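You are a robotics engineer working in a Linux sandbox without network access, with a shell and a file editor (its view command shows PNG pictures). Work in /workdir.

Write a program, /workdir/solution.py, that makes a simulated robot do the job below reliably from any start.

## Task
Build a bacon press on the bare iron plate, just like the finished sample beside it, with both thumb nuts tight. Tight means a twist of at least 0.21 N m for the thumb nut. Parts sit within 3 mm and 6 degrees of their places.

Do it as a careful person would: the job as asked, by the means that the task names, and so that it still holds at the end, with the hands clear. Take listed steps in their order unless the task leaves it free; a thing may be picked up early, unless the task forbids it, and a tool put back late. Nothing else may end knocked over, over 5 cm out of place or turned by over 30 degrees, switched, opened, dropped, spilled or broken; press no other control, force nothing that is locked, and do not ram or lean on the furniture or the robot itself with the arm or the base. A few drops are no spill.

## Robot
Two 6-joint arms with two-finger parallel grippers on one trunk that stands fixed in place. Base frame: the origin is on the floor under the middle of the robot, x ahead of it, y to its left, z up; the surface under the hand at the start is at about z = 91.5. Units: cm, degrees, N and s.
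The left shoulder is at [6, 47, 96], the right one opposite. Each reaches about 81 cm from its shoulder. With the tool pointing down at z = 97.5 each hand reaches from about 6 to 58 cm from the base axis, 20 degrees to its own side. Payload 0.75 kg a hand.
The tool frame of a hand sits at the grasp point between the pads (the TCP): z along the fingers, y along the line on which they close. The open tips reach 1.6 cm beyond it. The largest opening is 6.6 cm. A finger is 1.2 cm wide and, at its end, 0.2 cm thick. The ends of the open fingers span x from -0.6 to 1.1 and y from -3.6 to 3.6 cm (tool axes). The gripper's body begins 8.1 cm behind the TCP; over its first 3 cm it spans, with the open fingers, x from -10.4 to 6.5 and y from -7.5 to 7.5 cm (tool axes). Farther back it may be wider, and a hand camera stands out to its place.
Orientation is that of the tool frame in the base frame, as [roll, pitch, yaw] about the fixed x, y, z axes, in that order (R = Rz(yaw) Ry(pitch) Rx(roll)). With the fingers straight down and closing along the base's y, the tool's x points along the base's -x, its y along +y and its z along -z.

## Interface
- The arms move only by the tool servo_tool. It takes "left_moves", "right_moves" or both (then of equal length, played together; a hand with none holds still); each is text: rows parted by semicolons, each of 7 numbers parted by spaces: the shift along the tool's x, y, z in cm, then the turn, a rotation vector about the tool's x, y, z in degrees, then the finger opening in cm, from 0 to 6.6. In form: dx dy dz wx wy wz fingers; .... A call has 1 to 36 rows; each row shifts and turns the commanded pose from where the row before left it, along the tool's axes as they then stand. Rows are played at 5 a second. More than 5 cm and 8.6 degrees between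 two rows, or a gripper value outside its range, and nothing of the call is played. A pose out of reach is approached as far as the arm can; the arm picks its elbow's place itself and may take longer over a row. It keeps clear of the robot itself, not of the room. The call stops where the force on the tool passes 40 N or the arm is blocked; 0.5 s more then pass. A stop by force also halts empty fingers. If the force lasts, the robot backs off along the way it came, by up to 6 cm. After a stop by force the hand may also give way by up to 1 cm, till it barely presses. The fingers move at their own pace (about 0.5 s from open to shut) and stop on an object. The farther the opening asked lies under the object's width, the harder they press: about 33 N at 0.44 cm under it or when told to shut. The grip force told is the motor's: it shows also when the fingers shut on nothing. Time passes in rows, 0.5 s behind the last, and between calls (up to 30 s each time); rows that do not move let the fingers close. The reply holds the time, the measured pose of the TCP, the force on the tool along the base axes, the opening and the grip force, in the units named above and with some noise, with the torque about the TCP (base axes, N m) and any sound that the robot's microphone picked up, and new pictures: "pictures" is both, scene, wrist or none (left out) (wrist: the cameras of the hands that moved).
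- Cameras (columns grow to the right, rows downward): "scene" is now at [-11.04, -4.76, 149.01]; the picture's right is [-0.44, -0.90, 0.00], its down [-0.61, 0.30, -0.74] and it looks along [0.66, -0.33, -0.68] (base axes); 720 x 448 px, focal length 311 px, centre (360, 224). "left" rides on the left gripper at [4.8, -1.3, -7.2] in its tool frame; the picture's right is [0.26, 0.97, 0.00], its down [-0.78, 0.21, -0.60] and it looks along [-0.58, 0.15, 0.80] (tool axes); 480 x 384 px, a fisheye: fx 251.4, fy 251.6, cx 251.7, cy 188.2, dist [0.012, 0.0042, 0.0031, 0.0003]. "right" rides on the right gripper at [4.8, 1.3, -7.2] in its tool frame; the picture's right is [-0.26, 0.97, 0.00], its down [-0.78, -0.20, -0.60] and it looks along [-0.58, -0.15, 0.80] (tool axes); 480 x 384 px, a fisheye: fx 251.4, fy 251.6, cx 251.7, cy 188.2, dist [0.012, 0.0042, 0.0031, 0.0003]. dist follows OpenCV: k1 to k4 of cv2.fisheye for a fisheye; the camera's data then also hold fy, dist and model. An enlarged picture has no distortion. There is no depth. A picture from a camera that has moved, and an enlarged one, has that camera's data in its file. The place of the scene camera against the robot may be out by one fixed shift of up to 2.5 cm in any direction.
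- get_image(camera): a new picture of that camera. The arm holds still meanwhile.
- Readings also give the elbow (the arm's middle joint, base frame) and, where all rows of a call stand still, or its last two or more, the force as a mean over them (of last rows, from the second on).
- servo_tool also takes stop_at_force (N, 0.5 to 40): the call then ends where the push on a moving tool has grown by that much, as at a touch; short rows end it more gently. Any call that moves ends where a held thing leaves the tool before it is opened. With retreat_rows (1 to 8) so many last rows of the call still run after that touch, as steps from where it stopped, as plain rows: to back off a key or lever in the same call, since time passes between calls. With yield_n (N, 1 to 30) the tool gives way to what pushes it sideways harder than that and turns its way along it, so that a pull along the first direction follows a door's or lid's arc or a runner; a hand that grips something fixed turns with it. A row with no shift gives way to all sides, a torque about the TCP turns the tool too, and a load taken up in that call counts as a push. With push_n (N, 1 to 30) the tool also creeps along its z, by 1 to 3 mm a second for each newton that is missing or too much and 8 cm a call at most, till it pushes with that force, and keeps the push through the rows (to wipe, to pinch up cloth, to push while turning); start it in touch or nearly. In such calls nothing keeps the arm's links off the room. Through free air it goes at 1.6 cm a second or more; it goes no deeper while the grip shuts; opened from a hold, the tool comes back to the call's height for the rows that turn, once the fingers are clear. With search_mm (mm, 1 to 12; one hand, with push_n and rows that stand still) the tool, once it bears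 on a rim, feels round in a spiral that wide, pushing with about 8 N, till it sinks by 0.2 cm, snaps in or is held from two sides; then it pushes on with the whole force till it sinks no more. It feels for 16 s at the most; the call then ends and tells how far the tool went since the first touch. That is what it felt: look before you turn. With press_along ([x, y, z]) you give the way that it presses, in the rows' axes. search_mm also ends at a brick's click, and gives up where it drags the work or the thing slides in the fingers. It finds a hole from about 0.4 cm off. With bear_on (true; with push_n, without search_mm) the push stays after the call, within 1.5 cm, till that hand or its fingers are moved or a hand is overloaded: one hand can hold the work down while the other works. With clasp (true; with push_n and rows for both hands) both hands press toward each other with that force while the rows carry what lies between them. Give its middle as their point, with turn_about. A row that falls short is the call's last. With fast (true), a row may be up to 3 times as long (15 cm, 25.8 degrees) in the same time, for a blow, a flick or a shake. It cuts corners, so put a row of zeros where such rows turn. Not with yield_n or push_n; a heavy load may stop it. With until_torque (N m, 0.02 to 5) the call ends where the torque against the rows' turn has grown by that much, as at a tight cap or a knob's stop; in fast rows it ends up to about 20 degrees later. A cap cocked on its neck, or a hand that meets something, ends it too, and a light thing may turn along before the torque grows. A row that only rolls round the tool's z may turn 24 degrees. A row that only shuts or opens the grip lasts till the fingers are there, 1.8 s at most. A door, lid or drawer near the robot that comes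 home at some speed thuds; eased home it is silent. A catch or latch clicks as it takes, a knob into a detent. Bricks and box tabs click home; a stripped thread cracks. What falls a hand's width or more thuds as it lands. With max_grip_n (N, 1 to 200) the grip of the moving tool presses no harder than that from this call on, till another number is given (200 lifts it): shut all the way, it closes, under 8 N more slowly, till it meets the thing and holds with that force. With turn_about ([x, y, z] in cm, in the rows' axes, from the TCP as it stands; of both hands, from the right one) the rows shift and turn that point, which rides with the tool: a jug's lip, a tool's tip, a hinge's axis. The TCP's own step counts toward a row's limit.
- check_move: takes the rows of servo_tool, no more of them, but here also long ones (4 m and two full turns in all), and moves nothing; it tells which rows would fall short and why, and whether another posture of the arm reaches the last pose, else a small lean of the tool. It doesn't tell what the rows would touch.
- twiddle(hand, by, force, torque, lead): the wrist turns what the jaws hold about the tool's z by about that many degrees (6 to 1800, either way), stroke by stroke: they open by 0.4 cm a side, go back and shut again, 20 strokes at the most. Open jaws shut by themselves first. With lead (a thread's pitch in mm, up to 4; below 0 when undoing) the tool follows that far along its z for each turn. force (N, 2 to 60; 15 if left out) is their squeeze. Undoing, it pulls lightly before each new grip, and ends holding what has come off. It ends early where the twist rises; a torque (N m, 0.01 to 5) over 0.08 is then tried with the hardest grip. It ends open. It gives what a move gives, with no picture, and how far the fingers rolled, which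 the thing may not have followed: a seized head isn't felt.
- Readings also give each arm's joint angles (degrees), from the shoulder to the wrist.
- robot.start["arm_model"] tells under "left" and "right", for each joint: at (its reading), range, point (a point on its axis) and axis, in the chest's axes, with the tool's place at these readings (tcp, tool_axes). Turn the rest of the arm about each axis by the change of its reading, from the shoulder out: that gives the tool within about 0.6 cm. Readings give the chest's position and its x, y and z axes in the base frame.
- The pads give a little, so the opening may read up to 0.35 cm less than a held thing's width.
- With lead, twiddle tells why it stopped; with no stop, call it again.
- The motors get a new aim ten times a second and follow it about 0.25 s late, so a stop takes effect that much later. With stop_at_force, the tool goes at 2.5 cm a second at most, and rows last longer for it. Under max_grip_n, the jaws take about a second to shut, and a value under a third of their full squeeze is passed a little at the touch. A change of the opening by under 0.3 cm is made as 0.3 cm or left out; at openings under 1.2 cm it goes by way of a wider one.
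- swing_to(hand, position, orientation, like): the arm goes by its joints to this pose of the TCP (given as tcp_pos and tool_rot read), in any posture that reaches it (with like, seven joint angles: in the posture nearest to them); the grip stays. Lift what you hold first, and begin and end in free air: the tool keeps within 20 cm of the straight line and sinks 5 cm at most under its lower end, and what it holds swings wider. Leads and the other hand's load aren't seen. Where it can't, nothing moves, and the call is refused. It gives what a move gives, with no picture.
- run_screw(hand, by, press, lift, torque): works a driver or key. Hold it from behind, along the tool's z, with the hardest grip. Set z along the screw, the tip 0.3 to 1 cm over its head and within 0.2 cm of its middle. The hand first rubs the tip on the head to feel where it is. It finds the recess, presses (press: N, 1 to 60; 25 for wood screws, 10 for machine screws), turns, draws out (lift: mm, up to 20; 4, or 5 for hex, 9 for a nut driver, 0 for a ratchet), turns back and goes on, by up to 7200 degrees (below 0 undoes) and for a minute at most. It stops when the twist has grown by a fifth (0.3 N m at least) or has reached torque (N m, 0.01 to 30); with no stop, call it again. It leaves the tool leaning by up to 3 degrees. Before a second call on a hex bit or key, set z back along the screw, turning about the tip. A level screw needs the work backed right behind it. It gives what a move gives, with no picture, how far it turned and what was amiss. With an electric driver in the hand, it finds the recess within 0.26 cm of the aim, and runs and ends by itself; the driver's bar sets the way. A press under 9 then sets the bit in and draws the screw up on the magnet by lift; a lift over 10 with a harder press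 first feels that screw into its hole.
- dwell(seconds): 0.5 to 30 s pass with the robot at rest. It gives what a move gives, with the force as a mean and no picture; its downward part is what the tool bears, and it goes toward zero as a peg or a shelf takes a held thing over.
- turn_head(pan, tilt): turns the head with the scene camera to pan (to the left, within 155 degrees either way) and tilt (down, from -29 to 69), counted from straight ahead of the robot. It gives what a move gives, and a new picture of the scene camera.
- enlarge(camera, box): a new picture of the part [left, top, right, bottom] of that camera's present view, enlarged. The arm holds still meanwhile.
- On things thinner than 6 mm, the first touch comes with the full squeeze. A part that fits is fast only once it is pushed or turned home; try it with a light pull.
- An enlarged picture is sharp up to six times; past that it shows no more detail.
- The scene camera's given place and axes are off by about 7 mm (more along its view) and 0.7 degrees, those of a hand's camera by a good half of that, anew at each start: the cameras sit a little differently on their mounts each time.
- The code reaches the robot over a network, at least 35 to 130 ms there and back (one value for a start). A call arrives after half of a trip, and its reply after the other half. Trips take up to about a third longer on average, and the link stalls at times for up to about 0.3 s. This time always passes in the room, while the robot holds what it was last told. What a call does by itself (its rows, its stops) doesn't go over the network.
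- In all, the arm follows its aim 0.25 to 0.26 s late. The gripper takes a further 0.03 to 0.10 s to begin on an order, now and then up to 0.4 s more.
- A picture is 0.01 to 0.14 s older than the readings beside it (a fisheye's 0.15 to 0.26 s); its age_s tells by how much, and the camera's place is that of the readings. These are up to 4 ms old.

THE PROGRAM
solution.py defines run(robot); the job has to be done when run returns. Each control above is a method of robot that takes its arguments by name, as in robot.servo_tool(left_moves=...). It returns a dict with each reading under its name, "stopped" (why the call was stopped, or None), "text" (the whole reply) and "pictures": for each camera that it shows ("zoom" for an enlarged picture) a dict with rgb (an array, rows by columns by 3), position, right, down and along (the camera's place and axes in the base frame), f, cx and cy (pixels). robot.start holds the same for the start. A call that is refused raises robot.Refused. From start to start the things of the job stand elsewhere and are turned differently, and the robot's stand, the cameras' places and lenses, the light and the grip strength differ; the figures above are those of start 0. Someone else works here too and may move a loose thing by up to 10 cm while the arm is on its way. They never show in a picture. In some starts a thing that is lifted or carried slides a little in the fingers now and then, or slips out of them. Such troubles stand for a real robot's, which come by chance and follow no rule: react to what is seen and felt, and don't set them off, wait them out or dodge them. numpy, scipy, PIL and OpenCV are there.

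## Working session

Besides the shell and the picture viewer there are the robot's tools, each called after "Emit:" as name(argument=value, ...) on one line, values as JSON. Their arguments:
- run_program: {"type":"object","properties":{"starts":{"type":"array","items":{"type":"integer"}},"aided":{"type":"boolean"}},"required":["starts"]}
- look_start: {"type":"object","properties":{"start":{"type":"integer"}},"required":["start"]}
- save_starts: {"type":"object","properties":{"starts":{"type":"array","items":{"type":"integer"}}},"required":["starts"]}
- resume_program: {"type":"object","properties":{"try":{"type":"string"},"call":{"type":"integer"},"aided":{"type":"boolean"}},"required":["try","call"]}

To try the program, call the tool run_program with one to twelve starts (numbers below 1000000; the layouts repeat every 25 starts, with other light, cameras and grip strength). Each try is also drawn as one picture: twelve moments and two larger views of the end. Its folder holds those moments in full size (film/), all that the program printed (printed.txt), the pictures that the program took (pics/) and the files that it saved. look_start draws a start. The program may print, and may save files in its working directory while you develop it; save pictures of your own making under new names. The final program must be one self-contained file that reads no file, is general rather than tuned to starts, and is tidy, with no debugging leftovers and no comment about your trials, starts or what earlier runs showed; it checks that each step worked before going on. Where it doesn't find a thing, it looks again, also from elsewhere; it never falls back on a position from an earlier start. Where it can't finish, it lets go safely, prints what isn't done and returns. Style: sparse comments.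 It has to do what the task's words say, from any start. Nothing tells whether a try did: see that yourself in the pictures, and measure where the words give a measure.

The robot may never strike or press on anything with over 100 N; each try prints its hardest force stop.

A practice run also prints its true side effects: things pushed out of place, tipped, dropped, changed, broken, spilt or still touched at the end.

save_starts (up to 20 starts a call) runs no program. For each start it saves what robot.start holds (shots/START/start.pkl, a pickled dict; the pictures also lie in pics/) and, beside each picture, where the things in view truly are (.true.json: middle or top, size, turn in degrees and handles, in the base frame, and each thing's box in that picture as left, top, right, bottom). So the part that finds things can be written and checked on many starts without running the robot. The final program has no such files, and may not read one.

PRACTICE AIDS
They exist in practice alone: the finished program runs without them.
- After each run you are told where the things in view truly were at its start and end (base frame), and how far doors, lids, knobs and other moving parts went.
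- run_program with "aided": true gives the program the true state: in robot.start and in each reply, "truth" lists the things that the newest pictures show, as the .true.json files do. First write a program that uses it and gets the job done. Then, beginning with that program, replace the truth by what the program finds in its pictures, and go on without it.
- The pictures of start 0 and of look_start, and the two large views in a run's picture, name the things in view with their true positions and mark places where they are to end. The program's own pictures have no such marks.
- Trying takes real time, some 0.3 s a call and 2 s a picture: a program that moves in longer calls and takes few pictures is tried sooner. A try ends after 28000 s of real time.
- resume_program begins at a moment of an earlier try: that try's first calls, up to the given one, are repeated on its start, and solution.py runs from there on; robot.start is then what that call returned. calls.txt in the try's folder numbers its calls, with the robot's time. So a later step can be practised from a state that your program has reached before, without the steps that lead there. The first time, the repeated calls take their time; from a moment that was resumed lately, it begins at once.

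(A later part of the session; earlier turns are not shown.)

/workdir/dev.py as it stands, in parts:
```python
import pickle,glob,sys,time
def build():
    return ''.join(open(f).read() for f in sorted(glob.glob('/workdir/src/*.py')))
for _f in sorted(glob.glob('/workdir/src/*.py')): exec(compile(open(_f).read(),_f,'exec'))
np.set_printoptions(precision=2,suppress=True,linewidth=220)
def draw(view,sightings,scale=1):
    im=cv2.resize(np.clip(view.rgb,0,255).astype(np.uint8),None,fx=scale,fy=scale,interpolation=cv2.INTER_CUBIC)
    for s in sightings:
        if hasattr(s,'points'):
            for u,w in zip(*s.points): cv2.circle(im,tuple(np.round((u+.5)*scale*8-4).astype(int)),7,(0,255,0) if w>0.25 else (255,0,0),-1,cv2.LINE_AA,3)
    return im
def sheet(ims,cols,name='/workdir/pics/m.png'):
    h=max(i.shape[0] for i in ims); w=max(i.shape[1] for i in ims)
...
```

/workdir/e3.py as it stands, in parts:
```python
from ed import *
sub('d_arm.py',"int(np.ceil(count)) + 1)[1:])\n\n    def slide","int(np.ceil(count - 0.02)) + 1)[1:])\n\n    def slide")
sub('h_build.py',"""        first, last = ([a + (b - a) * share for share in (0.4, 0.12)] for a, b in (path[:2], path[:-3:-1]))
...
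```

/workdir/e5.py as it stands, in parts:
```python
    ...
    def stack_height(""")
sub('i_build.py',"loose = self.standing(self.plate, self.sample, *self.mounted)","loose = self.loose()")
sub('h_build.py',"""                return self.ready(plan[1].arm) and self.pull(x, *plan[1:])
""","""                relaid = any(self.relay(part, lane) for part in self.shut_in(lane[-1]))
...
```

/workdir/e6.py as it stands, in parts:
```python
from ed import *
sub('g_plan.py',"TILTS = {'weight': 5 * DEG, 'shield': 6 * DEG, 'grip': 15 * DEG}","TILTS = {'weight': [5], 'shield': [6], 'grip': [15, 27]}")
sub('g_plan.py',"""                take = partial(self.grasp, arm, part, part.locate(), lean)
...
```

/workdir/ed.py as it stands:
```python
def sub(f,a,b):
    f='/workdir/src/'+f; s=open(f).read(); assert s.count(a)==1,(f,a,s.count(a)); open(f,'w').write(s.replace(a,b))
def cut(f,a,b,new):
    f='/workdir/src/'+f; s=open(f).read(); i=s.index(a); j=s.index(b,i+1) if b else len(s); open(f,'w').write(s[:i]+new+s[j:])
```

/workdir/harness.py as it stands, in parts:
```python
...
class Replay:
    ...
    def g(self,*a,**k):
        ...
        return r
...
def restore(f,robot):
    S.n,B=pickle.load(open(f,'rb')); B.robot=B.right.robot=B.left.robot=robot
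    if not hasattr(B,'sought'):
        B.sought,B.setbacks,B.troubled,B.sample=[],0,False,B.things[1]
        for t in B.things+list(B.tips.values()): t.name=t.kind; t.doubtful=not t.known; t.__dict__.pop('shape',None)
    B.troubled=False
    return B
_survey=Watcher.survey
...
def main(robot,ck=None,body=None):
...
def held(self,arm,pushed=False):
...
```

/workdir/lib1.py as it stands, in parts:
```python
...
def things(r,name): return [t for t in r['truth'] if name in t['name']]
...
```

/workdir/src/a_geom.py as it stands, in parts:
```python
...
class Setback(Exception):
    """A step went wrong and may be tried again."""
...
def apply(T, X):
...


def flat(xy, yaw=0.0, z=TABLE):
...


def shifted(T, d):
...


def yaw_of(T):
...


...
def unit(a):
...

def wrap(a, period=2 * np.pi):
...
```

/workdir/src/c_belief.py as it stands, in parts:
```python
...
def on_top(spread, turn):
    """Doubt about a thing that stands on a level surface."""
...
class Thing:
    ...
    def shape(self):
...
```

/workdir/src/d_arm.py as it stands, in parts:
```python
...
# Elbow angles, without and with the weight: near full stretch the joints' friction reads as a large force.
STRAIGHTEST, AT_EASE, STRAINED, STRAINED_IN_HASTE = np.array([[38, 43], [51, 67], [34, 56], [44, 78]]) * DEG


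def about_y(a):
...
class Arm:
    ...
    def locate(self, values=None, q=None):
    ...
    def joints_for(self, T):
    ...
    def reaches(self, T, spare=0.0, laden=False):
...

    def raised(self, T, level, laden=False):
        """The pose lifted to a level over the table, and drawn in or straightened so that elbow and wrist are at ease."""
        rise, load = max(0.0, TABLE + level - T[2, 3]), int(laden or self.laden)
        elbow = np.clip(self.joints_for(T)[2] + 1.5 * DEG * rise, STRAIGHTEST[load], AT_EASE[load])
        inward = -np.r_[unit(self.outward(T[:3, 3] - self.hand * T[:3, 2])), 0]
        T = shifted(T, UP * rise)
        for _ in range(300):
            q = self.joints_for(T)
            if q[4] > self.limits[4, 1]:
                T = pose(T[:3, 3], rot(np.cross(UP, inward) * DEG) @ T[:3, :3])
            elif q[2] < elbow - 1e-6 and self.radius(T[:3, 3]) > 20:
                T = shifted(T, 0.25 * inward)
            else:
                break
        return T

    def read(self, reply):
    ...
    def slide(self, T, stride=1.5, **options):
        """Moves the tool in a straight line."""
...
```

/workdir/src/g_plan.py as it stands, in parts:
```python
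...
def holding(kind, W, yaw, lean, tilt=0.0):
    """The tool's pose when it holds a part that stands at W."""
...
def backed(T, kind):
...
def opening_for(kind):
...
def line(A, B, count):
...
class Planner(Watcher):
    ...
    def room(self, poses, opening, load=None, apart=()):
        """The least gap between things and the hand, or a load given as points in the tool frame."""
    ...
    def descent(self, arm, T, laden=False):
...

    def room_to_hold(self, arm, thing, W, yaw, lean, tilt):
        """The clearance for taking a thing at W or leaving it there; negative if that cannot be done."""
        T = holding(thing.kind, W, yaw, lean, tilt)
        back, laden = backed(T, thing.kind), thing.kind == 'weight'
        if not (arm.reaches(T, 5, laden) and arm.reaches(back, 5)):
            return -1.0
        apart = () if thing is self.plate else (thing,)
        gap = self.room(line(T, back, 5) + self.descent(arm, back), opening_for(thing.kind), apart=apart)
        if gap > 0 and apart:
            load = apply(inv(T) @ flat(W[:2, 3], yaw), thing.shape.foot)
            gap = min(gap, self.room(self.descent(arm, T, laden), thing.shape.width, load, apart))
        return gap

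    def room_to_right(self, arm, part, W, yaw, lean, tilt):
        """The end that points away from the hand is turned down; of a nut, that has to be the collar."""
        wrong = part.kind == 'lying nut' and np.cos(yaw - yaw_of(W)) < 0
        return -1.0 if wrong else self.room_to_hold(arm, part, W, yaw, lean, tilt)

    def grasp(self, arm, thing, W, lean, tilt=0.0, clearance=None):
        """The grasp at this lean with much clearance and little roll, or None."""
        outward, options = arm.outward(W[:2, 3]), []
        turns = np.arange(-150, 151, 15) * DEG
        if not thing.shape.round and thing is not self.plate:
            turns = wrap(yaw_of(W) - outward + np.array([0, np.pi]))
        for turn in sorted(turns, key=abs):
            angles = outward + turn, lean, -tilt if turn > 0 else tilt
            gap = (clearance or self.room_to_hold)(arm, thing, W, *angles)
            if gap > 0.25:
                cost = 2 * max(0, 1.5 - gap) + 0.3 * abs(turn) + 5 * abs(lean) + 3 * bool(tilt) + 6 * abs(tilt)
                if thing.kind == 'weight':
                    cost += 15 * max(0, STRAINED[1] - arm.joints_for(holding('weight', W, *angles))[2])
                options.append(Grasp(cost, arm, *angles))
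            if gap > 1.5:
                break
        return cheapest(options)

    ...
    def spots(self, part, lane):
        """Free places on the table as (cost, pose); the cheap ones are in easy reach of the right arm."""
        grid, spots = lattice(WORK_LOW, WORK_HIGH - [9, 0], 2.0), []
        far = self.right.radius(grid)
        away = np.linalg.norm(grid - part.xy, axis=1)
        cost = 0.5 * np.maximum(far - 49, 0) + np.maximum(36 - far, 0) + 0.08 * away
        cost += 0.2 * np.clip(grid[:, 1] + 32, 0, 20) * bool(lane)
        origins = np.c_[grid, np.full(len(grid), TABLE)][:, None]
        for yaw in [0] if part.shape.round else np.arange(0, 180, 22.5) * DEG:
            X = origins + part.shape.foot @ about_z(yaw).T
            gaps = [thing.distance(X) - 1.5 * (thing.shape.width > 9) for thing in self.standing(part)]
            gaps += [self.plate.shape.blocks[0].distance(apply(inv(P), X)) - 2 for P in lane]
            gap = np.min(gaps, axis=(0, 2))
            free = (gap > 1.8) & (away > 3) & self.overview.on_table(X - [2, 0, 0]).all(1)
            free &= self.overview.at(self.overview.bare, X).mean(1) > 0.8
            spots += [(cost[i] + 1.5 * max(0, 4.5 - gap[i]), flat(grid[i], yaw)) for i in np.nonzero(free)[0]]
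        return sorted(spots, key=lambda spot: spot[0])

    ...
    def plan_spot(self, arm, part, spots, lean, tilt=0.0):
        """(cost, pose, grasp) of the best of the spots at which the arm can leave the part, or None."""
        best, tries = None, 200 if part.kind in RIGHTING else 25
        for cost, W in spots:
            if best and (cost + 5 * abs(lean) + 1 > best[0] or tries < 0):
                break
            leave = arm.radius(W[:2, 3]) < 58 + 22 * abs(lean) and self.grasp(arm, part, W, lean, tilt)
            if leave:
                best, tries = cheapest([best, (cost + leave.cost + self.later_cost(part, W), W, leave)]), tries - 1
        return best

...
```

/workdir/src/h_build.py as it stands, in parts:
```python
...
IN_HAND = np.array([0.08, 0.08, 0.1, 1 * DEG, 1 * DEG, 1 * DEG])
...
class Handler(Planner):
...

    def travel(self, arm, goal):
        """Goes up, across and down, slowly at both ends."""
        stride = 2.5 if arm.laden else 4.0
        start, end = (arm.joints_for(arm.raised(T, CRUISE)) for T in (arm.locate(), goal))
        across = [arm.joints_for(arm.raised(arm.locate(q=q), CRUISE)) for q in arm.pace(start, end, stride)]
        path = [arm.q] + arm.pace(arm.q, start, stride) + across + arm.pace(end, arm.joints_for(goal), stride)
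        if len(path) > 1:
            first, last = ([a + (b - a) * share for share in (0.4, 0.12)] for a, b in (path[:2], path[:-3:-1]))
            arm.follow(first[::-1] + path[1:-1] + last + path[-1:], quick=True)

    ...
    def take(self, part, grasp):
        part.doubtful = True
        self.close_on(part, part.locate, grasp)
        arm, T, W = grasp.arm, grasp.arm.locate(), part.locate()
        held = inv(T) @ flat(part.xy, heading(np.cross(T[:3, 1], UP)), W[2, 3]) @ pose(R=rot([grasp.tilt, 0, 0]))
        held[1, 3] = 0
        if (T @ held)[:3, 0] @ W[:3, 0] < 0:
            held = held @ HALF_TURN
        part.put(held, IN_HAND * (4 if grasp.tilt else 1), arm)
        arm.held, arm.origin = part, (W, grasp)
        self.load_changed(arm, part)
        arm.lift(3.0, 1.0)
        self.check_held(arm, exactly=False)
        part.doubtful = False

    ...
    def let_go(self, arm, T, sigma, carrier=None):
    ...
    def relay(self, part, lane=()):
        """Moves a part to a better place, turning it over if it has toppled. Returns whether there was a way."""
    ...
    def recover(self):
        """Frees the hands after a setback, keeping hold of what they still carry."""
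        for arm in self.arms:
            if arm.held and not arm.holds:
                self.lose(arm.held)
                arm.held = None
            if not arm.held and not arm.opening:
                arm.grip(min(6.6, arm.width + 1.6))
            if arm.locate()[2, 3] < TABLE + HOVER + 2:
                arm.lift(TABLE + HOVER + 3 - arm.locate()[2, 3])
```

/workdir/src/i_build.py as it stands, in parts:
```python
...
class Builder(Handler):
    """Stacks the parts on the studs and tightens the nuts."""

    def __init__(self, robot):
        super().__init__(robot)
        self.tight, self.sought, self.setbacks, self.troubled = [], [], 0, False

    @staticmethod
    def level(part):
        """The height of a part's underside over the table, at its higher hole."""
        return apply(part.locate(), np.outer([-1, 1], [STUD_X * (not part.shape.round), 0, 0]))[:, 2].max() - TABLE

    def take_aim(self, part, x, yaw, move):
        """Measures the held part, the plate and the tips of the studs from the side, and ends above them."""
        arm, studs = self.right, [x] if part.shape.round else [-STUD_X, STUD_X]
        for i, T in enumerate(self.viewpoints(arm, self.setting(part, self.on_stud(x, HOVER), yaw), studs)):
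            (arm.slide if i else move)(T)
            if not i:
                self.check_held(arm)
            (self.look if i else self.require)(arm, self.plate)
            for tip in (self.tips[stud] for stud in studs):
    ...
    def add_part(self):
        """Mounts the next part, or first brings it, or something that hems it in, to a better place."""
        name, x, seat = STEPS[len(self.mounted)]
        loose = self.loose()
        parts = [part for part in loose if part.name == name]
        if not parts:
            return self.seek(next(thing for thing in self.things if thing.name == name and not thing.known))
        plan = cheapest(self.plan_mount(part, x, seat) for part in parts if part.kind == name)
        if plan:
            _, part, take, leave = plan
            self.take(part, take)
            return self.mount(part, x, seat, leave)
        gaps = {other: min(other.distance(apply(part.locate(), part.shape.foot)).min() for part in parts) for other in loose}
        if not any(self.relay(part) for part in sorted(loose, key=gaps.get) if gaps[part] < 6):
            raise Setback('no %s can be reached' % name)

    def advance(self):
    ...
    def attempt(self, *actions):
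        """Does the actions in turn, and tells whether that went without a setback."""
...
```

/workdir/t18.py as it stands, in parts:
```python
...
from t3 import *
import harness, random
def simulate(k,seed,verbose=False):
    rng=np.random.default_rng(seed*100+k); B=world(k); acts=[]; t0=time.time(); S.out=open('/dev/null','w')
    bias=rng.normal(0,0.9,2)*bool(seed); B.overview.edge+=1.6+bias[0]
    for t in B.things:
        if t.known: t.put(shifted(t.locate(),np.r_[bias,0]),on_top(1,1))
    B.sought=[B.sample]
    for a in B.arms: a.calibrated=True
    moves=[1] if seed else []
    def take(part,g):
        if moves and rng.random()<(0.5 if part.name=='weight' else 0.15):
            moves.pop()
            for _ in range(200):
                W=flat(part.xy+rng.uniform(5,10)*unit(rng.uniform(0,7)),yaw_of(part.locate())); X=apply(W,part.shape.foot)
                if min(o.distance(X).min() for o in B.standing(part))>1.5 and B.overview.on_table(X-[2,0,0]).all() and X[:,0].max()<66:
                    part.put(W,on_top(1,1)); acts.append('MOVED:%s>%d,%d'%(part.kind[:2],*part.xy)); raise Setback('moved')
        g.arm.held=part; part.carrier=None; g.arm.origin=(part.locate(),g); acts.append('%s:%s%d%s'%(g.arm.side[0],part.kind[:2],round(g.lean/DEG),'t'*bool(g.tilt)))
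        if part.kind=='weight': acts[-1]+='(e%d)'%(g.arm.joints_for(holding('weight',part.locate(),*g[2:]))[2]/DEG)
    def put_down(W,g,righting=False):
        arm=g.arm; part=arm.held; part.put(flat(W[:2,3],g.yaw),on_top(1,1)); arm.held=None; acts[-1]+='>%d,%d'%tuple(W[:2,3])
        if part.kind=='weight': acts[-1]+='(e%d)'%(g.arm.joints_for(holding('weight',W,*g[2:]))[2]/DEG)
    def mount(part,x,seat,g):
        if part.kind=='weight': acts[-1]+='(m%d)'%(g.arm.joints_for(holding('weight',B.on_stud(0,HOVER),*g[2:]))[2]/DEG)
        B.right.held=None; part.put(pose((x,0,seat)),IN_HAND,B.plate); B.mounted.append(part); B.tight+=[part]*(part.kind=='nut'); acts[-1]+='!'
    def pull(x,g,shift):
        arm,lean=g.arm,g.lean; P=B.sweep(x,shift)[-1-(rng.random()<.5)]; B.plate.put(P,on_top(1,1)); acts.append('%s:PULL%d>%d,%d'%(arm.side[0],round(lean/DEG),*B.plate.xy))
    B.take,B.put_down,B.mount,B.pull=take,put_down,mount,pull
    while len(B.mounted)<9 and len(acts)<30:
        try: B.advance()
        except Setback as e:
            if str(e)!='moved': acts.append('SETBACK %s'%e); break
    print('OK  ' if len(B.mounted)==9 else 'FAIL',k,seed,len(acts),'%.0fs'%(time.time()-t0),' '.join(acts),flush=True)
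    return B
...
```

```bash
cd /workdir && python3 t17.py | tail -29 | head -14; cat t3.py | head -40
```

```text
020_start42 
020_start47 W58/3 W60/3 W60/2 W61/2 W62/3 W36/12 W43/12 W36/13 W36/12 W36/14
0 34 5 in [] out [20.7 22.1 23.4 26.8]
0 38 14 in [26.2 28.1 29.2 29.8] out [26.7 28.2 28.8 28.8]
0 42 32 in [15.2 16.3 28.3] out [25.9 26.6 26.9 28.4]
0 46 71 in [26.8 27.6 28.1 29.7] out [24.6 25.1 25.1 25.3]
0 50 104 in [26.1 26.7 27.  27.2] out [23.4 23.8 24.  24.4]
0 54 116 in [24.7 25.1 26.5 26.7] out [22.6 23.6 24.4 25.9]
0 58 124 in [24.2 24.3 24.7 24.9] out [21.4 21.9 22.1 23.1]
0 62 195 in [23.3 23.8 24.2 24.6] out [21.  21.2 21.3 21.9]
0 66 361 in [21.9 21.9 21.9 22.7] out [20.4 20.8 20.9 26.5]
0 70 484 in [20.9 21.5 21.6 21.8] out [20.2 21.3 21.8 24. ]
0 74 446 in [24.2 24.7 25.  26.3] out [19.1 19.5 20.7 22.2]
0 78 468 in [21.5 22.7 25.4 26.6] out [19.5 20.2 20.6 21.1]
# offline planner test on true layouts
from harness import *
import json
S.out=sys.stdout
class Fake:
    def __init__(s,k): s.start=pickle.load(open(f'shots/{k}/start.pkl','rb'))
    def turn_head(s,**k): return s.start
class OV:
    bare=None
    def on_table(s,X): return (X[...,0]>s.edge)&(X[...,1]>-70)&(X[...,1]<32)
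    def at(s,im,X): return np.ones(X.shape[:-1])
def world(k):
    B=Builder(Fake(k)); tr=json.load(open(f'shots/{k}/pics/000_scene.true.json'))['things']; B.overview=OV()
    B.overview.edge=27 if min(t['centre'][0] for t in tr)<36.2 else 32
    for t in tr:
        kind='sample' if 'sample' in t['name'] else t['name'].split()[-1]
        next(x for x in B.things if x.kind==kind and not x.known).put(flat(t['centre'],t['yaw']*DEG),on_top(1,1))
    if not B.sample.known:
        w=B.things[2].xy; B.sample.put(flat((61.5 if B.overview.edge>30 else 56.5,7.5 if w[1]<12 else 15),-90*DEG),on_top(1,1))
    return B
if __name__=='__main__':
  for k in map(int,sys.argv[1:] or range(25)):
    B=world(k); acts=[]; t0=time.time(); S.out=open('/dev/null','w')
    for a in B.arms: a.calibrated=True
    def take(part,g): g.arm.held=part; acts.append('%s:%s%d%s'%(g.arm.side[0],part.kind[:2],round(g.lean/DEG),'t'*bool(g.tilt)))
    def put_down(arm,W,yaw): arm.held.put(flat(W[:2,3],yaw),on_top(1,1)); arm.held=None; acts[-1]+='>%d,%d'%tuple(W[:2,3])
    def mount(part,x,seat,yaw): B.right.held=None; part.put(pose((x,0,seat)),IN_HAND,B.plate); B.mounted.append(part); B.tight+=[part]*(part.kind=='nut'); acts[-1]+='!'
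    def pull(x,g,shift): arm,lean=g.arm,g.lean; B.plate.put(shifted(B.plate.locate(),shift),on_top(1,1)); acts.append('%s:PULL%d>%d,%d'%(arm.side[0],round(lean/DEG),*B.plate.xy))
    B.take,B.put_down,B.mount,B.pull=take,put_down,mount,pull
    try:
        while len(B.mounted)<9 and len(acts)<25: B.advance()
    except Setback as e: acts.append('SETBACK %s'%e)
    print(k,len(acts),'%.0fs'%(time.time()-t0),' '.join(acts),flush=True)
```

```bash
cd /workdir && python3 - <<'EOF'
from ed import *
f='d_arm.py'
sub(f,"[44, 78]]) * DEG\n","[44, 78]]) * DEG\nLEVERAGE = 95.0  # the tool's reach plus twice the elbow's: beyond this the shoulder is too weak to raise the weight\n")
sub(f,"    def raised(self, T, level, laden=False):",'''    def leverage(self, T):
        q = self.joints_for(T)
        return (T[:2, 3] - self.shoulder[:2]) @ unit(q[0]) + 2 * self.upper * np.sin(q[1] + self.bend)

    def drawn_in(self, T):
        """The pose, shifted toward the shoulder until the weight can be raised from there."""
        inward = -np.r_[unit(self.joints_for(T)[0]), 0]
        while self.leverage(T) > LEVERAGE:
            T = shifted(T, 0.25 * inward)
        return T

    def raised(self, T, level, laden=False):''')
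f='g_plan.py'
sub(f,'''            gap = min(gap, self.room(self.descent(arm, T, laden), thing.shape.width, load, apart))
''','''            way = self.descent(arm, T, laden)
            if laden:
                way += line(T, arm.drawn_in(T), 5) + self.descent(arm, arm.drawn_in(T), laden)
            gap = min(gap, self.room(way, thing.shape.width, load, apart))
''')
sub(f,"cost += 15 * max(0, STRAINED[1] - arm.joints_for(holding('weight', W, *angles))[2])","cost += 0.17 * max(0, arm.leverage(holding('weight', W, *angles)) - LEVERAGE)")
f='h_build.py'
sub(f,'''        part.put(held, IN_HAND * (4 if grasp.tilt else 1), arm)
''','''        if part.kind == 'weight' and arm.leverage(T) > LEVERAGE:
            arm.slide(arm.drawn_in(T), 0.5, learn=False)
        part.put(held, IN_HAND * (4 if grasp.tilt else 1), arm)
''')
sub(f,'''            if not arm.held and not arm.opening:
''','''            if arm.laden and arm.leverage(arm.locate()) > LEVERAGE + 5:
                arm.slide(shifted(arm.locate(), -(self.level(arm.held) + 0.15) * UP), 0.5, learn=False)
                self.let_go(arm, flat(arm.held.xy, yaw_of(arm.held.locate())), on_top(0.4, 3))
            if not arm.held and not arm.opening:
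''')
lev='''    @staticmethod
    def level(part):
        """The height of a part's underside over the table, at its higher hole."""
        return apply(part.locate(), np.outer([-1, 1], [STUD_X * (not part.shape.round), 0, 0]))[:, 2].max() - TABLE

'''
sub('i_build.py',lev,'')
sub(f,"    def travel(self, arm, goal):",lev+"    def travel(self, arm, goal):")
s=open('t18.py').read()
s=s.replace("""acts[-1]+='(e%d)'%(g.arm.joints_for(holding('weight',part.locate(),*g[2:]))[2]/DEG)""","""acts[-1]+=we(g,part.locate())""").replace("""acts[-1]+='(e%d)'%(g.arm.joints_for(holding('weight',W,*g[2:]))[2]/DEG)""","""acts[-1]+=we(g,W)""")
s=s.replace("def simulate","def we(g,W):\n    T=holding('weight',W,*g[2:]); return '(e%d,d%.0f)'%(g.arm.joints_for(T)[2]/DEG,np.linalg.norm((T-g.arm.drawn_in(T))[:3,3]))\ndef simulate")
s=s.replace("while len(B.mounted)<9 and","while len(B.mounted)<N and").replace("len(B.mounted)==9","len(B.mounted)==N").replace("import harness, random","import harness, random\nN=int(os.environ.get('N',9))")
open('t18.py','w').write(s)
EOF
export OMP_NUM_THREADS=1 OPENBLAS_NUM_THREADS=1; (N=1 timeout 550 python3 t18.py 0,2 > mc0.txt &  N=1 timeout 550 python3 t18.py 1,3 > mc1.txt; wait); cat mc0.txt mc1.txt | python3 -c "
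import sys
for l in sys.stdin:
    w=l.split(); print(*w[:4],*[x for x in w[4:] if ':we' in x], l[l.index('SETBACK'):].strip() if 'SETBACK' in l else '')"
```

```text
OK 0 0 5 l:we45(e89,d0)>44,-2(e71,d5) r:we-15(e50,d5)(m60)! 
OK 1 0 4 l:we45(e87,d0)>44,-2(e71,d4) r:we-15(e50,d5)(m61)! 
FAIL 2 0 30 l:we15(e73,d0)>50,16(e66,d1) l:we15(e66,d1)>50,20(e73,d0) l:we15(e73,d0)>50,16(e66,d1) l:we15(e66,d1)>50,20(e73,d0) l:we15(e73,d0)>50,16(e66,d1) l:we15(e66,d1)>50,20(e73,d0) l:we15(e73,d0)>50,16(e66,d1) l:we15(e66,d1)>50,20(e73,d0) l:we15(e73,d0)>50,16(e66,d1) l:we15(e66,d1)>50,20(e73,d0) l:we15(e73,d0)>50,16(e66,d1) l:we15(e66,d1)>50,20(e73,d0) l:we15(e73,d0)>50,16(e66,d1) l:we15(e66,d1)>50,20(e73,d0) l:we15(e73,d0)>50,16(e66,d1) l:we15(e66,d1)>50,20(e73,d0) l:we15(e73,d0)>50,16(e66,d1) l:we15(e66,d1)>50,20(e73,d0) l:we15(e73,d0)>50,16(e66,d1) l:we15(e66,d1)>50,20(e73,d0) l:we15(e73,d0)>50,16(e66,d1) l:we15(e66,d1)>50,20(e73,d0) l:we15(e73,d0)>50,16(e66,d1) 
FAIL 3 0 30 l:we0(e53,d3)>44,14(e67,d0) l:we0(e67,d0)>44,10(e55,d2) l:we0(e55,d2)>44,14(e67,d0) l:we0(e67,d0)>44,10(e55,d2) l:we0(e55,d2)>44,14(e67,d0) l:we0(e67,d0)>44,10(e55,d2) l:we0(e55,d2)>44,14(e67,d0) l:we0(e67,d0)>44,10(e55,d2) l:we0(e55,d2)>44,14(e67,d0) l:we0(e67,d0)>44,10(e55,d2) l:we0(e55,d2)>44,14(e67,d0) l:we0(e67,d0)>44,10(e55,d2) l:we0(e55,d2)>44,14(e67,d0) l:we0(e67,d0)>44,10(e55,d2) l:we0(e55,d2)>44,14(e67,d0) l:we0(e67,d0)>44,10(e55,d2) l:we0(e55,d2)>44,14(e67,d0) l:we0(e67,d0)>44,10(e55,d2) l:we0(e55,d2)>44,14(e67,d0) l:we0(e67,d0)>44,10(e55,d2) l:we0(e55,d2)>44,14(e67,d0) l:we0(e67,d0)>44,10(e55,d2) l:we0(e55,d2)>44,14(e67,d0) l:we0(e67,d0)>44,10(e55,d2) l:we0(e55,d2)>44,14(e67,d0) 
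OK 4 0 6 l:we45(e100,d0)>40,-6(e80,d3) r:we0(e56,d2)(m64)! 
OK 5 0 7 l:we15(e84,d0)>38,2(e65,d1) r:we15(e51,d4)>54,-50(e86,d0) r:we0(e75,d0)(m71)! 
OK 6 0 5 l:we30(e80,d0)>42,-6(e55,d7) r:we-15(e61,d2)(m60)! 
OK 7 0 9 l:we30(e103,d0)>44,0(e61,d5) r:we30(e61,d5)>54,-52(e102,d0) r:we0(e74,d0)(m74)! 
FAIL 8 0 30 l:we30(e75,d1)>48,12(e76,d0) l:we15(e64,d1)>48,16(e72,d0) l:we0(e59,d1)>44,24(e86,d0) l:we0(e86,d0)>48,16(e59,d1) l:we0(e59,d1)>44,24(e86,d0) l:we0(e86,d0)>48,16(e59,d1) l:we0(e59,d1)>44,24(e86,d0) l:we0(e86,d0)>48,16(e59,d1) l:we0(e59,d1)>44,24(e86,d0) l:we0(e86,d0)>48,16(e59,d1) l:we0(e59,d1)>44,24(e86,d0) l:we0(e86,d0)>48,16(e59,d1) l:we0(e59,d1)>44,24(e86,d0) l:we0(e86,d0)>48,16(e59,d1) l:we0(e59,d1)>44,24(e86,d0) l:we0(e86,d0)>48,16(e59,d1) l:we0(e59,d1)>44,24(e86,d0) l:we0(e86,d0)>48,16(e59,d1) l:we0(e59,d1)>44,24(e86,d0) l:we0(e86,d0)>48,16(e59,d1) l:we0(e59,d1)>44,24(e86,d0) l:we0(e86,d0)>48,16(e59,d1) l:we0(e59,d1)>44,24(e86,d0) l:we0(e86,d0)>48,16(e59,d1) l:we0(e59,d1)>44,24(e86,d0) l:we0(e86,d0)>48,16(e59,d1) 
OK 9 0 6 l:we45(e80,d0)>42,-14(e47,d12) r:we0(e73,d0)(m64)! 
OK 10 0 6 l:we15t(e65,d1)>44,4(e54,d4) r:we45(e65,d6)>54,-46(e93,d0) r:we0(e75,d0)(m73)! 
OK 11 0 4 l:we30(e85,d0)>38,-4(e64,d4) r:we0(e54,d2)(m71)! 
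OK 12 0 7 l:we30(e97,d0)>44,-2(e54,d6) r:we-15(e50,d5)(m67)! 
OK 13 0 9 r:we45(e64,d7)>38,-10(e113,d0) r:we0(e72,d0)(m75)! 
OK 14 0 6 l:we0(e68,d0)>42,8(e57,d1) r:we45(e70,d6)>54,-54(e112,d0) r:we0(e73,d0)(m66)! 
FAIL 15 0 30 l:we15(e62,d2)>44,12(e75,d0) l:we0(e62,d1)>44,16(e72,d0) l:we0(e72,d0)>44,12(e62,d1) l:we0(e62,d1)>44,16(e72,d0) l:we0(e72,d0)>44,12(e62,d1) l:we0(e62,d1)>44,16(e72,d0) l:we0(e72,d0)>44,12(e62,d1) l:we0(e62,d1)>44,16(e72,d0) l:we0(e72,d0)>44,12(e62,d1) l:we0(e62,d1)>44,16(e72,d0) l:we0(e72,d0)>44,12(e62,d1) l:we0(e62,d1)>44,16(e72,d0) l:we0(e72,d0)>44,12(e62,d1) l:we0(e62,d1)>44,16(e72,d0) l:we0(e72,d0)>44,12(e62,d1) l:we0(e62,d1)>44,16(e72,d0) l:we0(e72,d0)>44,12(e62,d1) l:we0(e62,d1)>44,16(e72,d0) l:we0(e72,d0)>44,12(e62,d1) l:we0(e62,d1)>44,16(e72,d0) l:we0(e72,d0)>44,12(e62,d1) l:we0(e62,d1)>44,16(e72,d0) l:we0(e72,d0)>44,12(e62,d1) l:we0(e62,d1)>44,16(e72,d0) l:we0(e72,d0)>44,12(e62,d1) l:we0(e62,d1)>44,16(e72,d0) l:we0(e72,d0)>44,12(e62,d1) l:we0(e62,d1)>44,16(e72,d0) l:we0(e72,d0)>44,12(e62,d1) 
OK 16 0 7 l:we0(e80,d0)>34,10(e80,d0) r:we30(e53,d7)>38,-12(e98,d0) r:we0(e77,d0)(m76)! 
OK 17 0 8 l:we45(e105,d0)>38,-4(e78,d3) r:we-15(e60,d2)(m59)! 
OK 18 0 6 l:we30t(e73,d0)>40,-2(e66,d3) r:we-15(e63,d2)(m61)! 
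OK 0 1 7 l:we30(e80,d0)>42,0(e67,d3) r:we15(e46,d6)>54,-52(e89,d0) r:we0(e74,d0)(m72)! 
OK 1 1 5 MOVED:we>42,0 r:we15(e47,d5)>50,-54(e100,d0) r:we0(e85,d0)(m68)! 
FAIL 2 1 30 MOVED:we>52,16 l:we45(e86,d0)>52,2(e71,d5) l:we45(e71,d5)>50,6(e84,d1) l:we45(e84,d1)>52,2(e71,d5) l:we45(e71,d5)>50,6(e84,d1) l:we45(e84,d1)>52,2(e71,d5) l:we45(e71,d5)>50,6(e84,d1) l:we45(e84,d1)>52,2(e71,d5) l:we45(e71,d5)>50,6(e84,d1) l:we45(e84,d1)>52,2(e71,d5) l:we45(e71,d5)>50,6(e84,d1) l:we45(e84,d1)>52,2(e71,d5) l:we45(e71,d5)>50,6(e84,d1) l:we45(e84,d1)>52,2(e71,d5) l:we45(e71,d5)>50,6(e84,d1) l:we45(e84,d1)>52,2(e71,d5) l:we45(e71,d5)>50,6(e84,d1) l:we45(e84,d1)>52,2(e71,d5) l:we45(e71,d5)>50,6(e84,d1) l:we45(e84,d1)>52,2(e71,d5) l:we45(e71,d5)>50,6(e84,d1) l:we45(e84,d1)>52,2(e71,d5) l:we45(e71,d5)>50,6(e84,d1) 
OK 3 1 9 l:we45(e76,d0)>46,0(e70,d5) r:we45(e70,d4)>40,-12(e104,d0) MOVED:we>43,-18 r:we0(e79,d0)(m79)! 
OK 4 1 7 l:we45(e99,d0)>40,-6(e80,d3) r:we0(e56,d2)(m63)! 
OK 5 1 7 l:we30(e66,d0)>44,-2(e54,d6) r:we-15(e50,d5)(m61)! 
OK 6 1 6 l:we45(e88,d0)>46,-10(e52,d10) r:we0(e50,d3)(m67)! 
OK 7 1 9 l:we30(e101,d0)>44,-2(e54,d6) r:we-15(e50,d5)(m58)! 
FAIL 8 1 30 l:we45(e81,d2)>50,12(e80,d0) l:we30(e70,d1)>50,16(e77,d0) l:we0(e54,d2)>46,24(e81,d0) l:we0(e81,d0)>50,24(e69,d0) l:we0(e69,d0)>46,24(e81,d0) l:we0(e81,d0)>50,24(e69,d0) l:we0(e69,d0)>46,24(e81,d0) l:we0(e81,d0)>50,24(e69,d0) l:we0(e69,d0)>46,24(e81,d0) l:we0(e81,d0)>50,24(e69,d0) l:we0(e69,d0)>46,24(e81,d0) l:we0(e81,d0)>50,24(e69,d0) l:we0(e69,d0)>46,24(e81,d0) l:we0(e81,d0)>50,24(e69,d0) l:we0(e69,d0)>46,24(e81,d0) l:we0(e81,d0)>50,24(e69,d0) l:we0(e69,d0)>46,24(e81,d0) l:we0(e81,d0)>50,24(e69,d0) l:we0(e69,d0)>46,24(e81,d0) l:we0(e81,d0)>50,24(e69,d0) l:we0(e69,d0)>46,24(e81,d0) l:we0(e81,d0)>50,24(e69,d0) l:we0(e69,d0)>46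,24(e81,d0) l:we0(e81,d0)>50,24(e69,d0) 
FAIL 9 1 30 MOVED:we>52,9 l:we30(e57,d5)>50,12(e70,d1) l:we30(e70,d1)>50,8(e62,d3) l:we30(e62,d3)>50,12(e70,d1) l:we30(e70,d1)>50,8(e62,d3) l:we30(e62,d3)>50,12(e70,d1) l:we30(e70,d1)>50,8(e62,d3) l:we30(e62,d3)>50,12(e70,d1) l:we30(e70,d1)>50,8(e62,d3) l:we30(e62,d3)>50,12(e70,d1) l:we30(e70,d1)>50,8(e62,d3) l:we30(e62,d3)>50,12(e70,d1) l:we30(e70,d1)>50,8(e62,d3) l:we30(e62,d3)>50,12(e70,d1) l:we30(e70,d1)>50,8(e62,d3) l:we30(e62,d3)>50,12(e70,d1) l:we30(e70,d1)>50,8(e62,d3) l:we30(e62,d3)>50,12(e70,d1) l:we30(e70,d1)>50,8(e62,d3) l:we30(e62,d3)>50,12(e70,d1) l:we30(e70,d1)>50,8(e62,d3) l:we30(e62,d3)>50,12(e70,d1) l:we30(e70,d1)>50,8(e62,d3) l:we30(e62,d3)>50,12(e70,d1) l:we30(e70,d1)>50,8(e62,d3) l:we30(e62,d3)>50,12(e70,d1) 
OK 10 1 7 l:we0t(e58,d2)>44,12(e62,d0) MOVED:we>45,3 r:we30t(e47,d8)>52,-52(e107,d0) r:we0(e81,d0)(m74)! 
OK 11 1 6 l:we45(e95,d0)>38,-4(e78,d3) MOVED:we>44,-6 r:we30(e61,d3)>42,-54(e130,d0) r:we0(e106,d0)(m71)! 
OK 12 1 7 l:we30(e101,d0)>44,-6(e49,d8) r:we-15(e54,d3)(m63)! 
OK 13 1 10 r:we45t(e61,d8)>40,-10(e110,d0) r:we0(e67,d0)(m74)! 
OK 14 1 8 l:we0(e70,d0)>42,8(e55,d2) MOVED:we>44,12 l:we0(e63,d0)>42,8(e55,d2) r:we45(e59,d8)>54,-52(e113,d0) r:we0(e74,d0)(m67)! 
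OK 15 1 6 MOVED:we>43,0 r:we45(e75,d3)>44,-62(e131,d0) r:we0(e96,d0)(m65)! 
OK 16 1 7 l:we0(e81,d0)>34,10(e80,d0) r:we30(e53,d7)>52,-28(e100,d0) r:we0(e69,d0)(m77)! 
OK 17 1 9 MOVED:we>43,16 l:we30(e93,d0)>38,-4(e64,d4) r:we-15(e60,d2)(m60)! 
OK 18 1 6 l:we-15t(e53,d2)>38,-2(e54,d4) r:we-15(e68,d1)(m63)! 
FAIL 19 1 30 l:we0(e66,d0)>46,16(e66,d0) l:we0(e66,d0)>48,12(e50,d3) l:we-15(e66,d1)>48,8(e62,d2) l:we-15(e62,d2)>48,12(e66,d1) l:we-15(e66,d1)>48,8(e62,d2) l:we-15(e62,d2)>48,12(e66,d1) l:we-15(e66,d1)>48,8(e62,d2) l:we-15(e62,d2)>48,12(e66,d1) l:we-15(e66,d1)>48,8(e62,d2) l:we-15(e62,d2)>48,12(e66,d1) l:we-15(e66,d1)>48,8(e62,d2) l:we-15(e62,d2)>48,12(e66,d1) l:we-15(e66,d1)>48,8(e62,d2) l:we-15(e62,d2)>48,12(e66,d1) l:we-15(e66,d1)>48,8(e62,d2) l:we-15(e62,d2)>48,12(e66,d1) l:we-15(e66,d1)>48,8(e62,d2) l:we-15(e62,d2)>48,12(e66,d1) l:we-15(e66,d1)>48,8(e62,d2) l:we-15(e62,d2)>48,12(e66,d1) l:we-15(e66,d1)>48,8(e62,d2) l:we-15(e62,d2)>48,12(e66,d1) l:we-15(e66,d1)>48,8(e62,d2) l:we-15(e62,d2)>48,12(e66,d1) l:we-15(e66,d1)>48,8(e62,d2) 
OK 20 1 5 l:we45(e105,d0)>48,-6(e53,d9) r:we30(e48,d5)>54,-46(e98,d0) r:we0(e75,d0)(m71)! 
OK 21 1 4 r:we45(e63,d7)>40,-60(e140,d0) r:we0(e107,d0)(m64)! 
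OK 22 1 8 MOVED:we>59,-13 r:we30(e43,d8)>54,-56(e100,d0) r:we0(e72,d0)(m73)! 
```

```bash
cd /workdir && python3 - <<'EOF'
from ed import *
f='d_arm.py'
cut(f,"    def drawn_in(self, T):","    def raised(self, T, level, laden=False):","")
f='g_plan.py'
s=open('src/'+f).read()
a=s.index("    def room_to_hold"); b=s.index("    def room_to_right")
s=s[:a]+'''    def room_to_leave(self, arm, thing, W, yaw, lean, tilt):
        """The clearance for holding a thing at W and coming or going with it; negative if that cannot be done."""
        T = holding(thing.kind, W, yaw, lean, tilt)
        back, laden = backed(T, thing.kind), thing.kind == 'weight'
        if not (arm.reaches(T, 5, laden) and arm.reaches(back, 5)):
            return -1.0
        apart = () if thing is self.plate else (thing,)
        gap = self.room(line(T, back, 5) + self.descent(arm, back), opening_for(thing.kind), apart=apart)
        if gap > 0 and apart:
            load = apply(inv(T) @ flat(W[:2, 3], yaw), thing.shape.foot)
            gap = min(gap, self.room(self.descent(arm, T, laden), thing.shape.width, load, apart))
        return gap

    def haul(self, arm, weight, W, T):
        """(clearance, pose) for dragging the weight, held at T, to where the arm is strong enough to raise it."""
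        inward, ways = arm.joints_for(T)[0] + np.pi, []
        lengthwise = wrap(yaw_of(W) - inward, np.pi)
        for turn in np.clip(lengthwise, -1, 1) * np.array([0, 0.5, 1]):
            ends = (shifted(T, np.r_[d * unit(inward + turn), 0]) for d in np.arange(0, 20, 0.25))
            end = next((end for end in ends if arm.leverage(end) < LEVERAGE), None)
            if end is not None and arm.reaches(end):
                load = apply(inv(T) @ W, weight.shape.foot)
                ways.append((self.room(line(T, end, 6) + self.descent(arm, end, True), weight.shape.width, load, [weight]), end))
        return max(ways, key=lambda way: min(way[0], 1.5), default=(-1.0, T))

    def room_to_take(self, arm, thing, W, *angles):
        gap = self.room_to_leave(arm, thing, W, *angles)
        if gap > 0 and thing.kind == 'weight':
            gap = min(gap, self.haul(arm, thing, W, holding('weight', W, *angles))[0])
        return gap

'''+s[b:]
open('src/'+f,'w').write(s)
sub(f,"else self.room_to_hold(arm, part, W, yaw, lean, tilt)","else self.room_to_take(arm, part, W, yaw, lean, tilt)")
sub(f,"(clearance or self.room_to_hold)","(clearance or self.room_to_take)")
sub(f,"if thing.kind == 'weight':\n                    cost += 0.17 * max(0, arm.leverage(holding('weight', W, *angles)) - LEVERAGE)","if thing.kind == 'weight':\n                    cost += (0.05 if clearance else 0.17) * max(0, arm.leverage(holding('weight', W, *angles)) - LEVERAGE)")
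sub(f,"and self.grasp(arm, part, W, lean, tilt)\n","and self.grasp(arm, part, W, lean, tilt, self.room_to_leave)\n")
sub(f,"        cost += 0.2 * np.clip(grid[:, 1] + 32, 0, 20) * bool(lane)\n","        cost += 0.2 * np.clip(grid[:, 1] + 32, 0, 20)\n")
sub('h_build.py',"arm.slide(arm.drawn_in(T), 0.5, learn=False)","arm.slide(self.haul(arm, part, W, T)[1], 0.5, learn=False)")
s=open('t18.py').read()
s=s.replace("def we(g,W):\n    T=holding('weight',W,*g[2:]); return '(e%d,d%.0f)'%(g.arm.joints_for(T)[2]/DEG,np.linalg.norm((T-g.arm.drawn_in(T))[:3,3]))","def we(B,g,W):\n    T=holding('weight',W,*g[2:]); return '(e%d,d%.0f)'%(g.arm.joints_for(T)[2]/DEG,np.linalg.norm((T-B.haul(g.arm,B.things[2],W,T)[1])[:3,3]))").replace("+=we(g,","+=we(B,g,").replace("len(acts)<30","len(acts)<N*2+14")
open('t18.py','w').write(s)
EOF
cat > mc.sh <<'EOF'
export OMP_NUM_THREADS=1 OPENBLAS_NUM_THREADS=1
(timeout 570 python3 t18.py $1 $3 > mc0.txt &  timeout 570 python3 t18.py $2 $3 > mc1.txt; wait); cat mc0.txt mc1.txt | python3 -c "
import sys
for l in sys.stdin:
    w=l.split(); i=min([i for i,x in enumerate(w) if 'we' in x] or [4]); print(*w[:5],*w[i:][:7], l[l.index('SETBACK'):].strip() if 'SETBACK' in l else '')"
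EOF
N=1 bash mc.sh 0 1 "2 3 8 9 15 19"
```

```text
OK 2 0 9 6s l:we45(e93,d0)>44,-10(e44,d15) r:we0(e56,d2)(m74)! 
OK 3 0 8 9s l:we30(e74,d0)>44,-2(e54,d8) r:we15(e47,d6)>54,-32(e85,d0) r:we0(e67,d0)(m75)! 
OK 8 0 7 7s l:we45(e88,d0)>46,-8(e44,d15) r:we15(e60,d3)>42,-60(e111,d0) r:we0(e102,d0)(m65)! 
OK 9 0 6 7s l:we45(e80,d0)>44,-12(e50,d11) r:we0(e62,d0)(m64)! 
OK 15 0 4 4s l:we30(e76,d0)>44,-4(e47,d10) r:we15(e55,d4)>42,-48(e119,d0) r:we0(e107,d0)(m64)! 
OK 19 0 7 6s l:we45(e79,d0)>48,-6(e44,d16) r:we-15(e49,d5)(m63)! 
OK 2 1 10 7s MOVED:we>52,16 l:we45(e86,d0)>44,-10(e44,d15) r:we0(e56,d2)(m75)! 
OK 3 1 7 8s l:we45(e76,d1)>40,-14(e50,d11) r:we0(e78,d0)(m79)! 
OK 8 1 9 8s l:we45(e81,d2)>48,-6(e44,d16) r:we15(e46,d8)>46,-66(e100,d0) r:we0(e86,d0)(m71)! 
OK 9 1 7 9s MOVED:we>52,9 l:we45t(e74,d3)>44,-6(e62,d9) r:we-15(e52,d6)(m55)! 
OK 15 1 5 5s MOVED:we>43,0 r:we30(e60,d7)>44,-52(e127,d0) r:we0(e102,d0)(m65)! 
OK 19 1 7 7s l:we45(e83,d0)>46,-8(e45,d15) r:we-15(e62,d3)(m67)! 
```

```bash
cd /workdir && python3 - <<'EOF'
from ed import *
f='i_build.py'
sub(f,'''        if not any(self.relay(part) for part in sorted(loose, key=gaps.get) if gaps[part] < 6):
            raise Setback('no %s can be reached' % name)
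''','''        for part in sorted(loose, key=lambda part: gaps[part] + 6 * max(0, self.relaid.count(part) - 2 * (part in parts))):
            if gaps[part] < 12 and self.relay(part):
                return self.relaid.append(part)
        raise Setback('no %s can be reached' % name)
''')
sub(f,"self.tight, self.sought, self.setbacks, self.troubled = [], [], 0, False","self.tight, self.sought, self.relaid, self.setbacks, self.troubled = [], [], [], 0, False")
s=open('harness.py').read()
s=s.replace("    B.troubled=False\n    return B","    B.troubled=False; B.__dict__.setdefault('relaid',[])\n    return B")
open('harness.py','w').write(s)
EOF
cat > solution.py <<'EOF'
import sys; sys.path.insert(0,'/workdir')
from harness import *
def body(B):
    for _ in range(5):
        B.attempt(B.go_home,B.survey,B.advance)
        if B.mounted or B.setbacks>3: break
def run(robot): main(robot,ck='/workdir/runs/021_start38/ck0129.pk',body=body)
EOF
(N=1 bash mc.sh 2,4 3,5 > mcA.txt 2>&1 &) ; sleep 1
```

```text
(no output)
```

Emit:
resume_program(try="021_start38", call=129, aided=true)

```text
start 38: the program ran to its end; ended at 282 s after 78 calls; force stops 0; side effects: none; picture: runs/024_start38/film.png
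truly, at the start (base frame, cm): bacon press plate middle [52.2, -14.0, 96.9], turned -2.0 degrees; press weight middle [46.3, 5.0, 92.1], turned -102.0 degrees; copper heat shield middle [35.8, 2.2, 92.0], turned -107.0 degrees; walnut grip middle [47.2, -33.2, 92.5], turned -76.0 degrees; steel spacer middle [33.3, -41.8, 93.2], turned -22.0 degrees; brass ferrule middle [45.4, -22.5, 92.3], turned -130.0 degrees; steel spacer middle [54.3, -27.1, 93.2], turned 156.0 degrees; brass ferrule middle [34.5, -32.0, 92.3], turned -8.0 degrees; thumb nut middle [39.5, -14.3, 92.2], turned -62.0 degrees; thumb nut middle [40.3, -24.3, 92.2], turned 172.0 degrees
truly, at the end (base frame, cm): bacon press plate middle [45.6, -32.8, 96.9], turned 61.0 degrees; press weight middle [45.7, -32.8, 93.3], turned -119.0 degrees; copper heat shield middle [35.8, 2.2, 92.0], turned -107.0 degrees; walnut grip middle [49.9, -61.6, 92.5], turned -135.0 degrees; steel spacer middle [33.3, -41.8, 93.2], turned -22.0 degrees; brass ferrule middle [31.9, -22.0, 92.3], turned 16.0 degrees; steel spacer middle [38.2, -63.5, 93.2], turned 106.0 degrees; brass ferrule middle [34.5, -32.0, 92.3], turned -8.0 degrees; thumb nut middle [39.5, -14.3, 92.2], turned -62.0 degrees; thumb nut middle [42.0, -57.6, 92.2], turned 150.0 degrees; finished sample press middle [56.5, 2.5, 97.1], turned -90.0 degrees; serving platter middle [78.0, -6.0, 92.9], turned -90.0 degrees
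```

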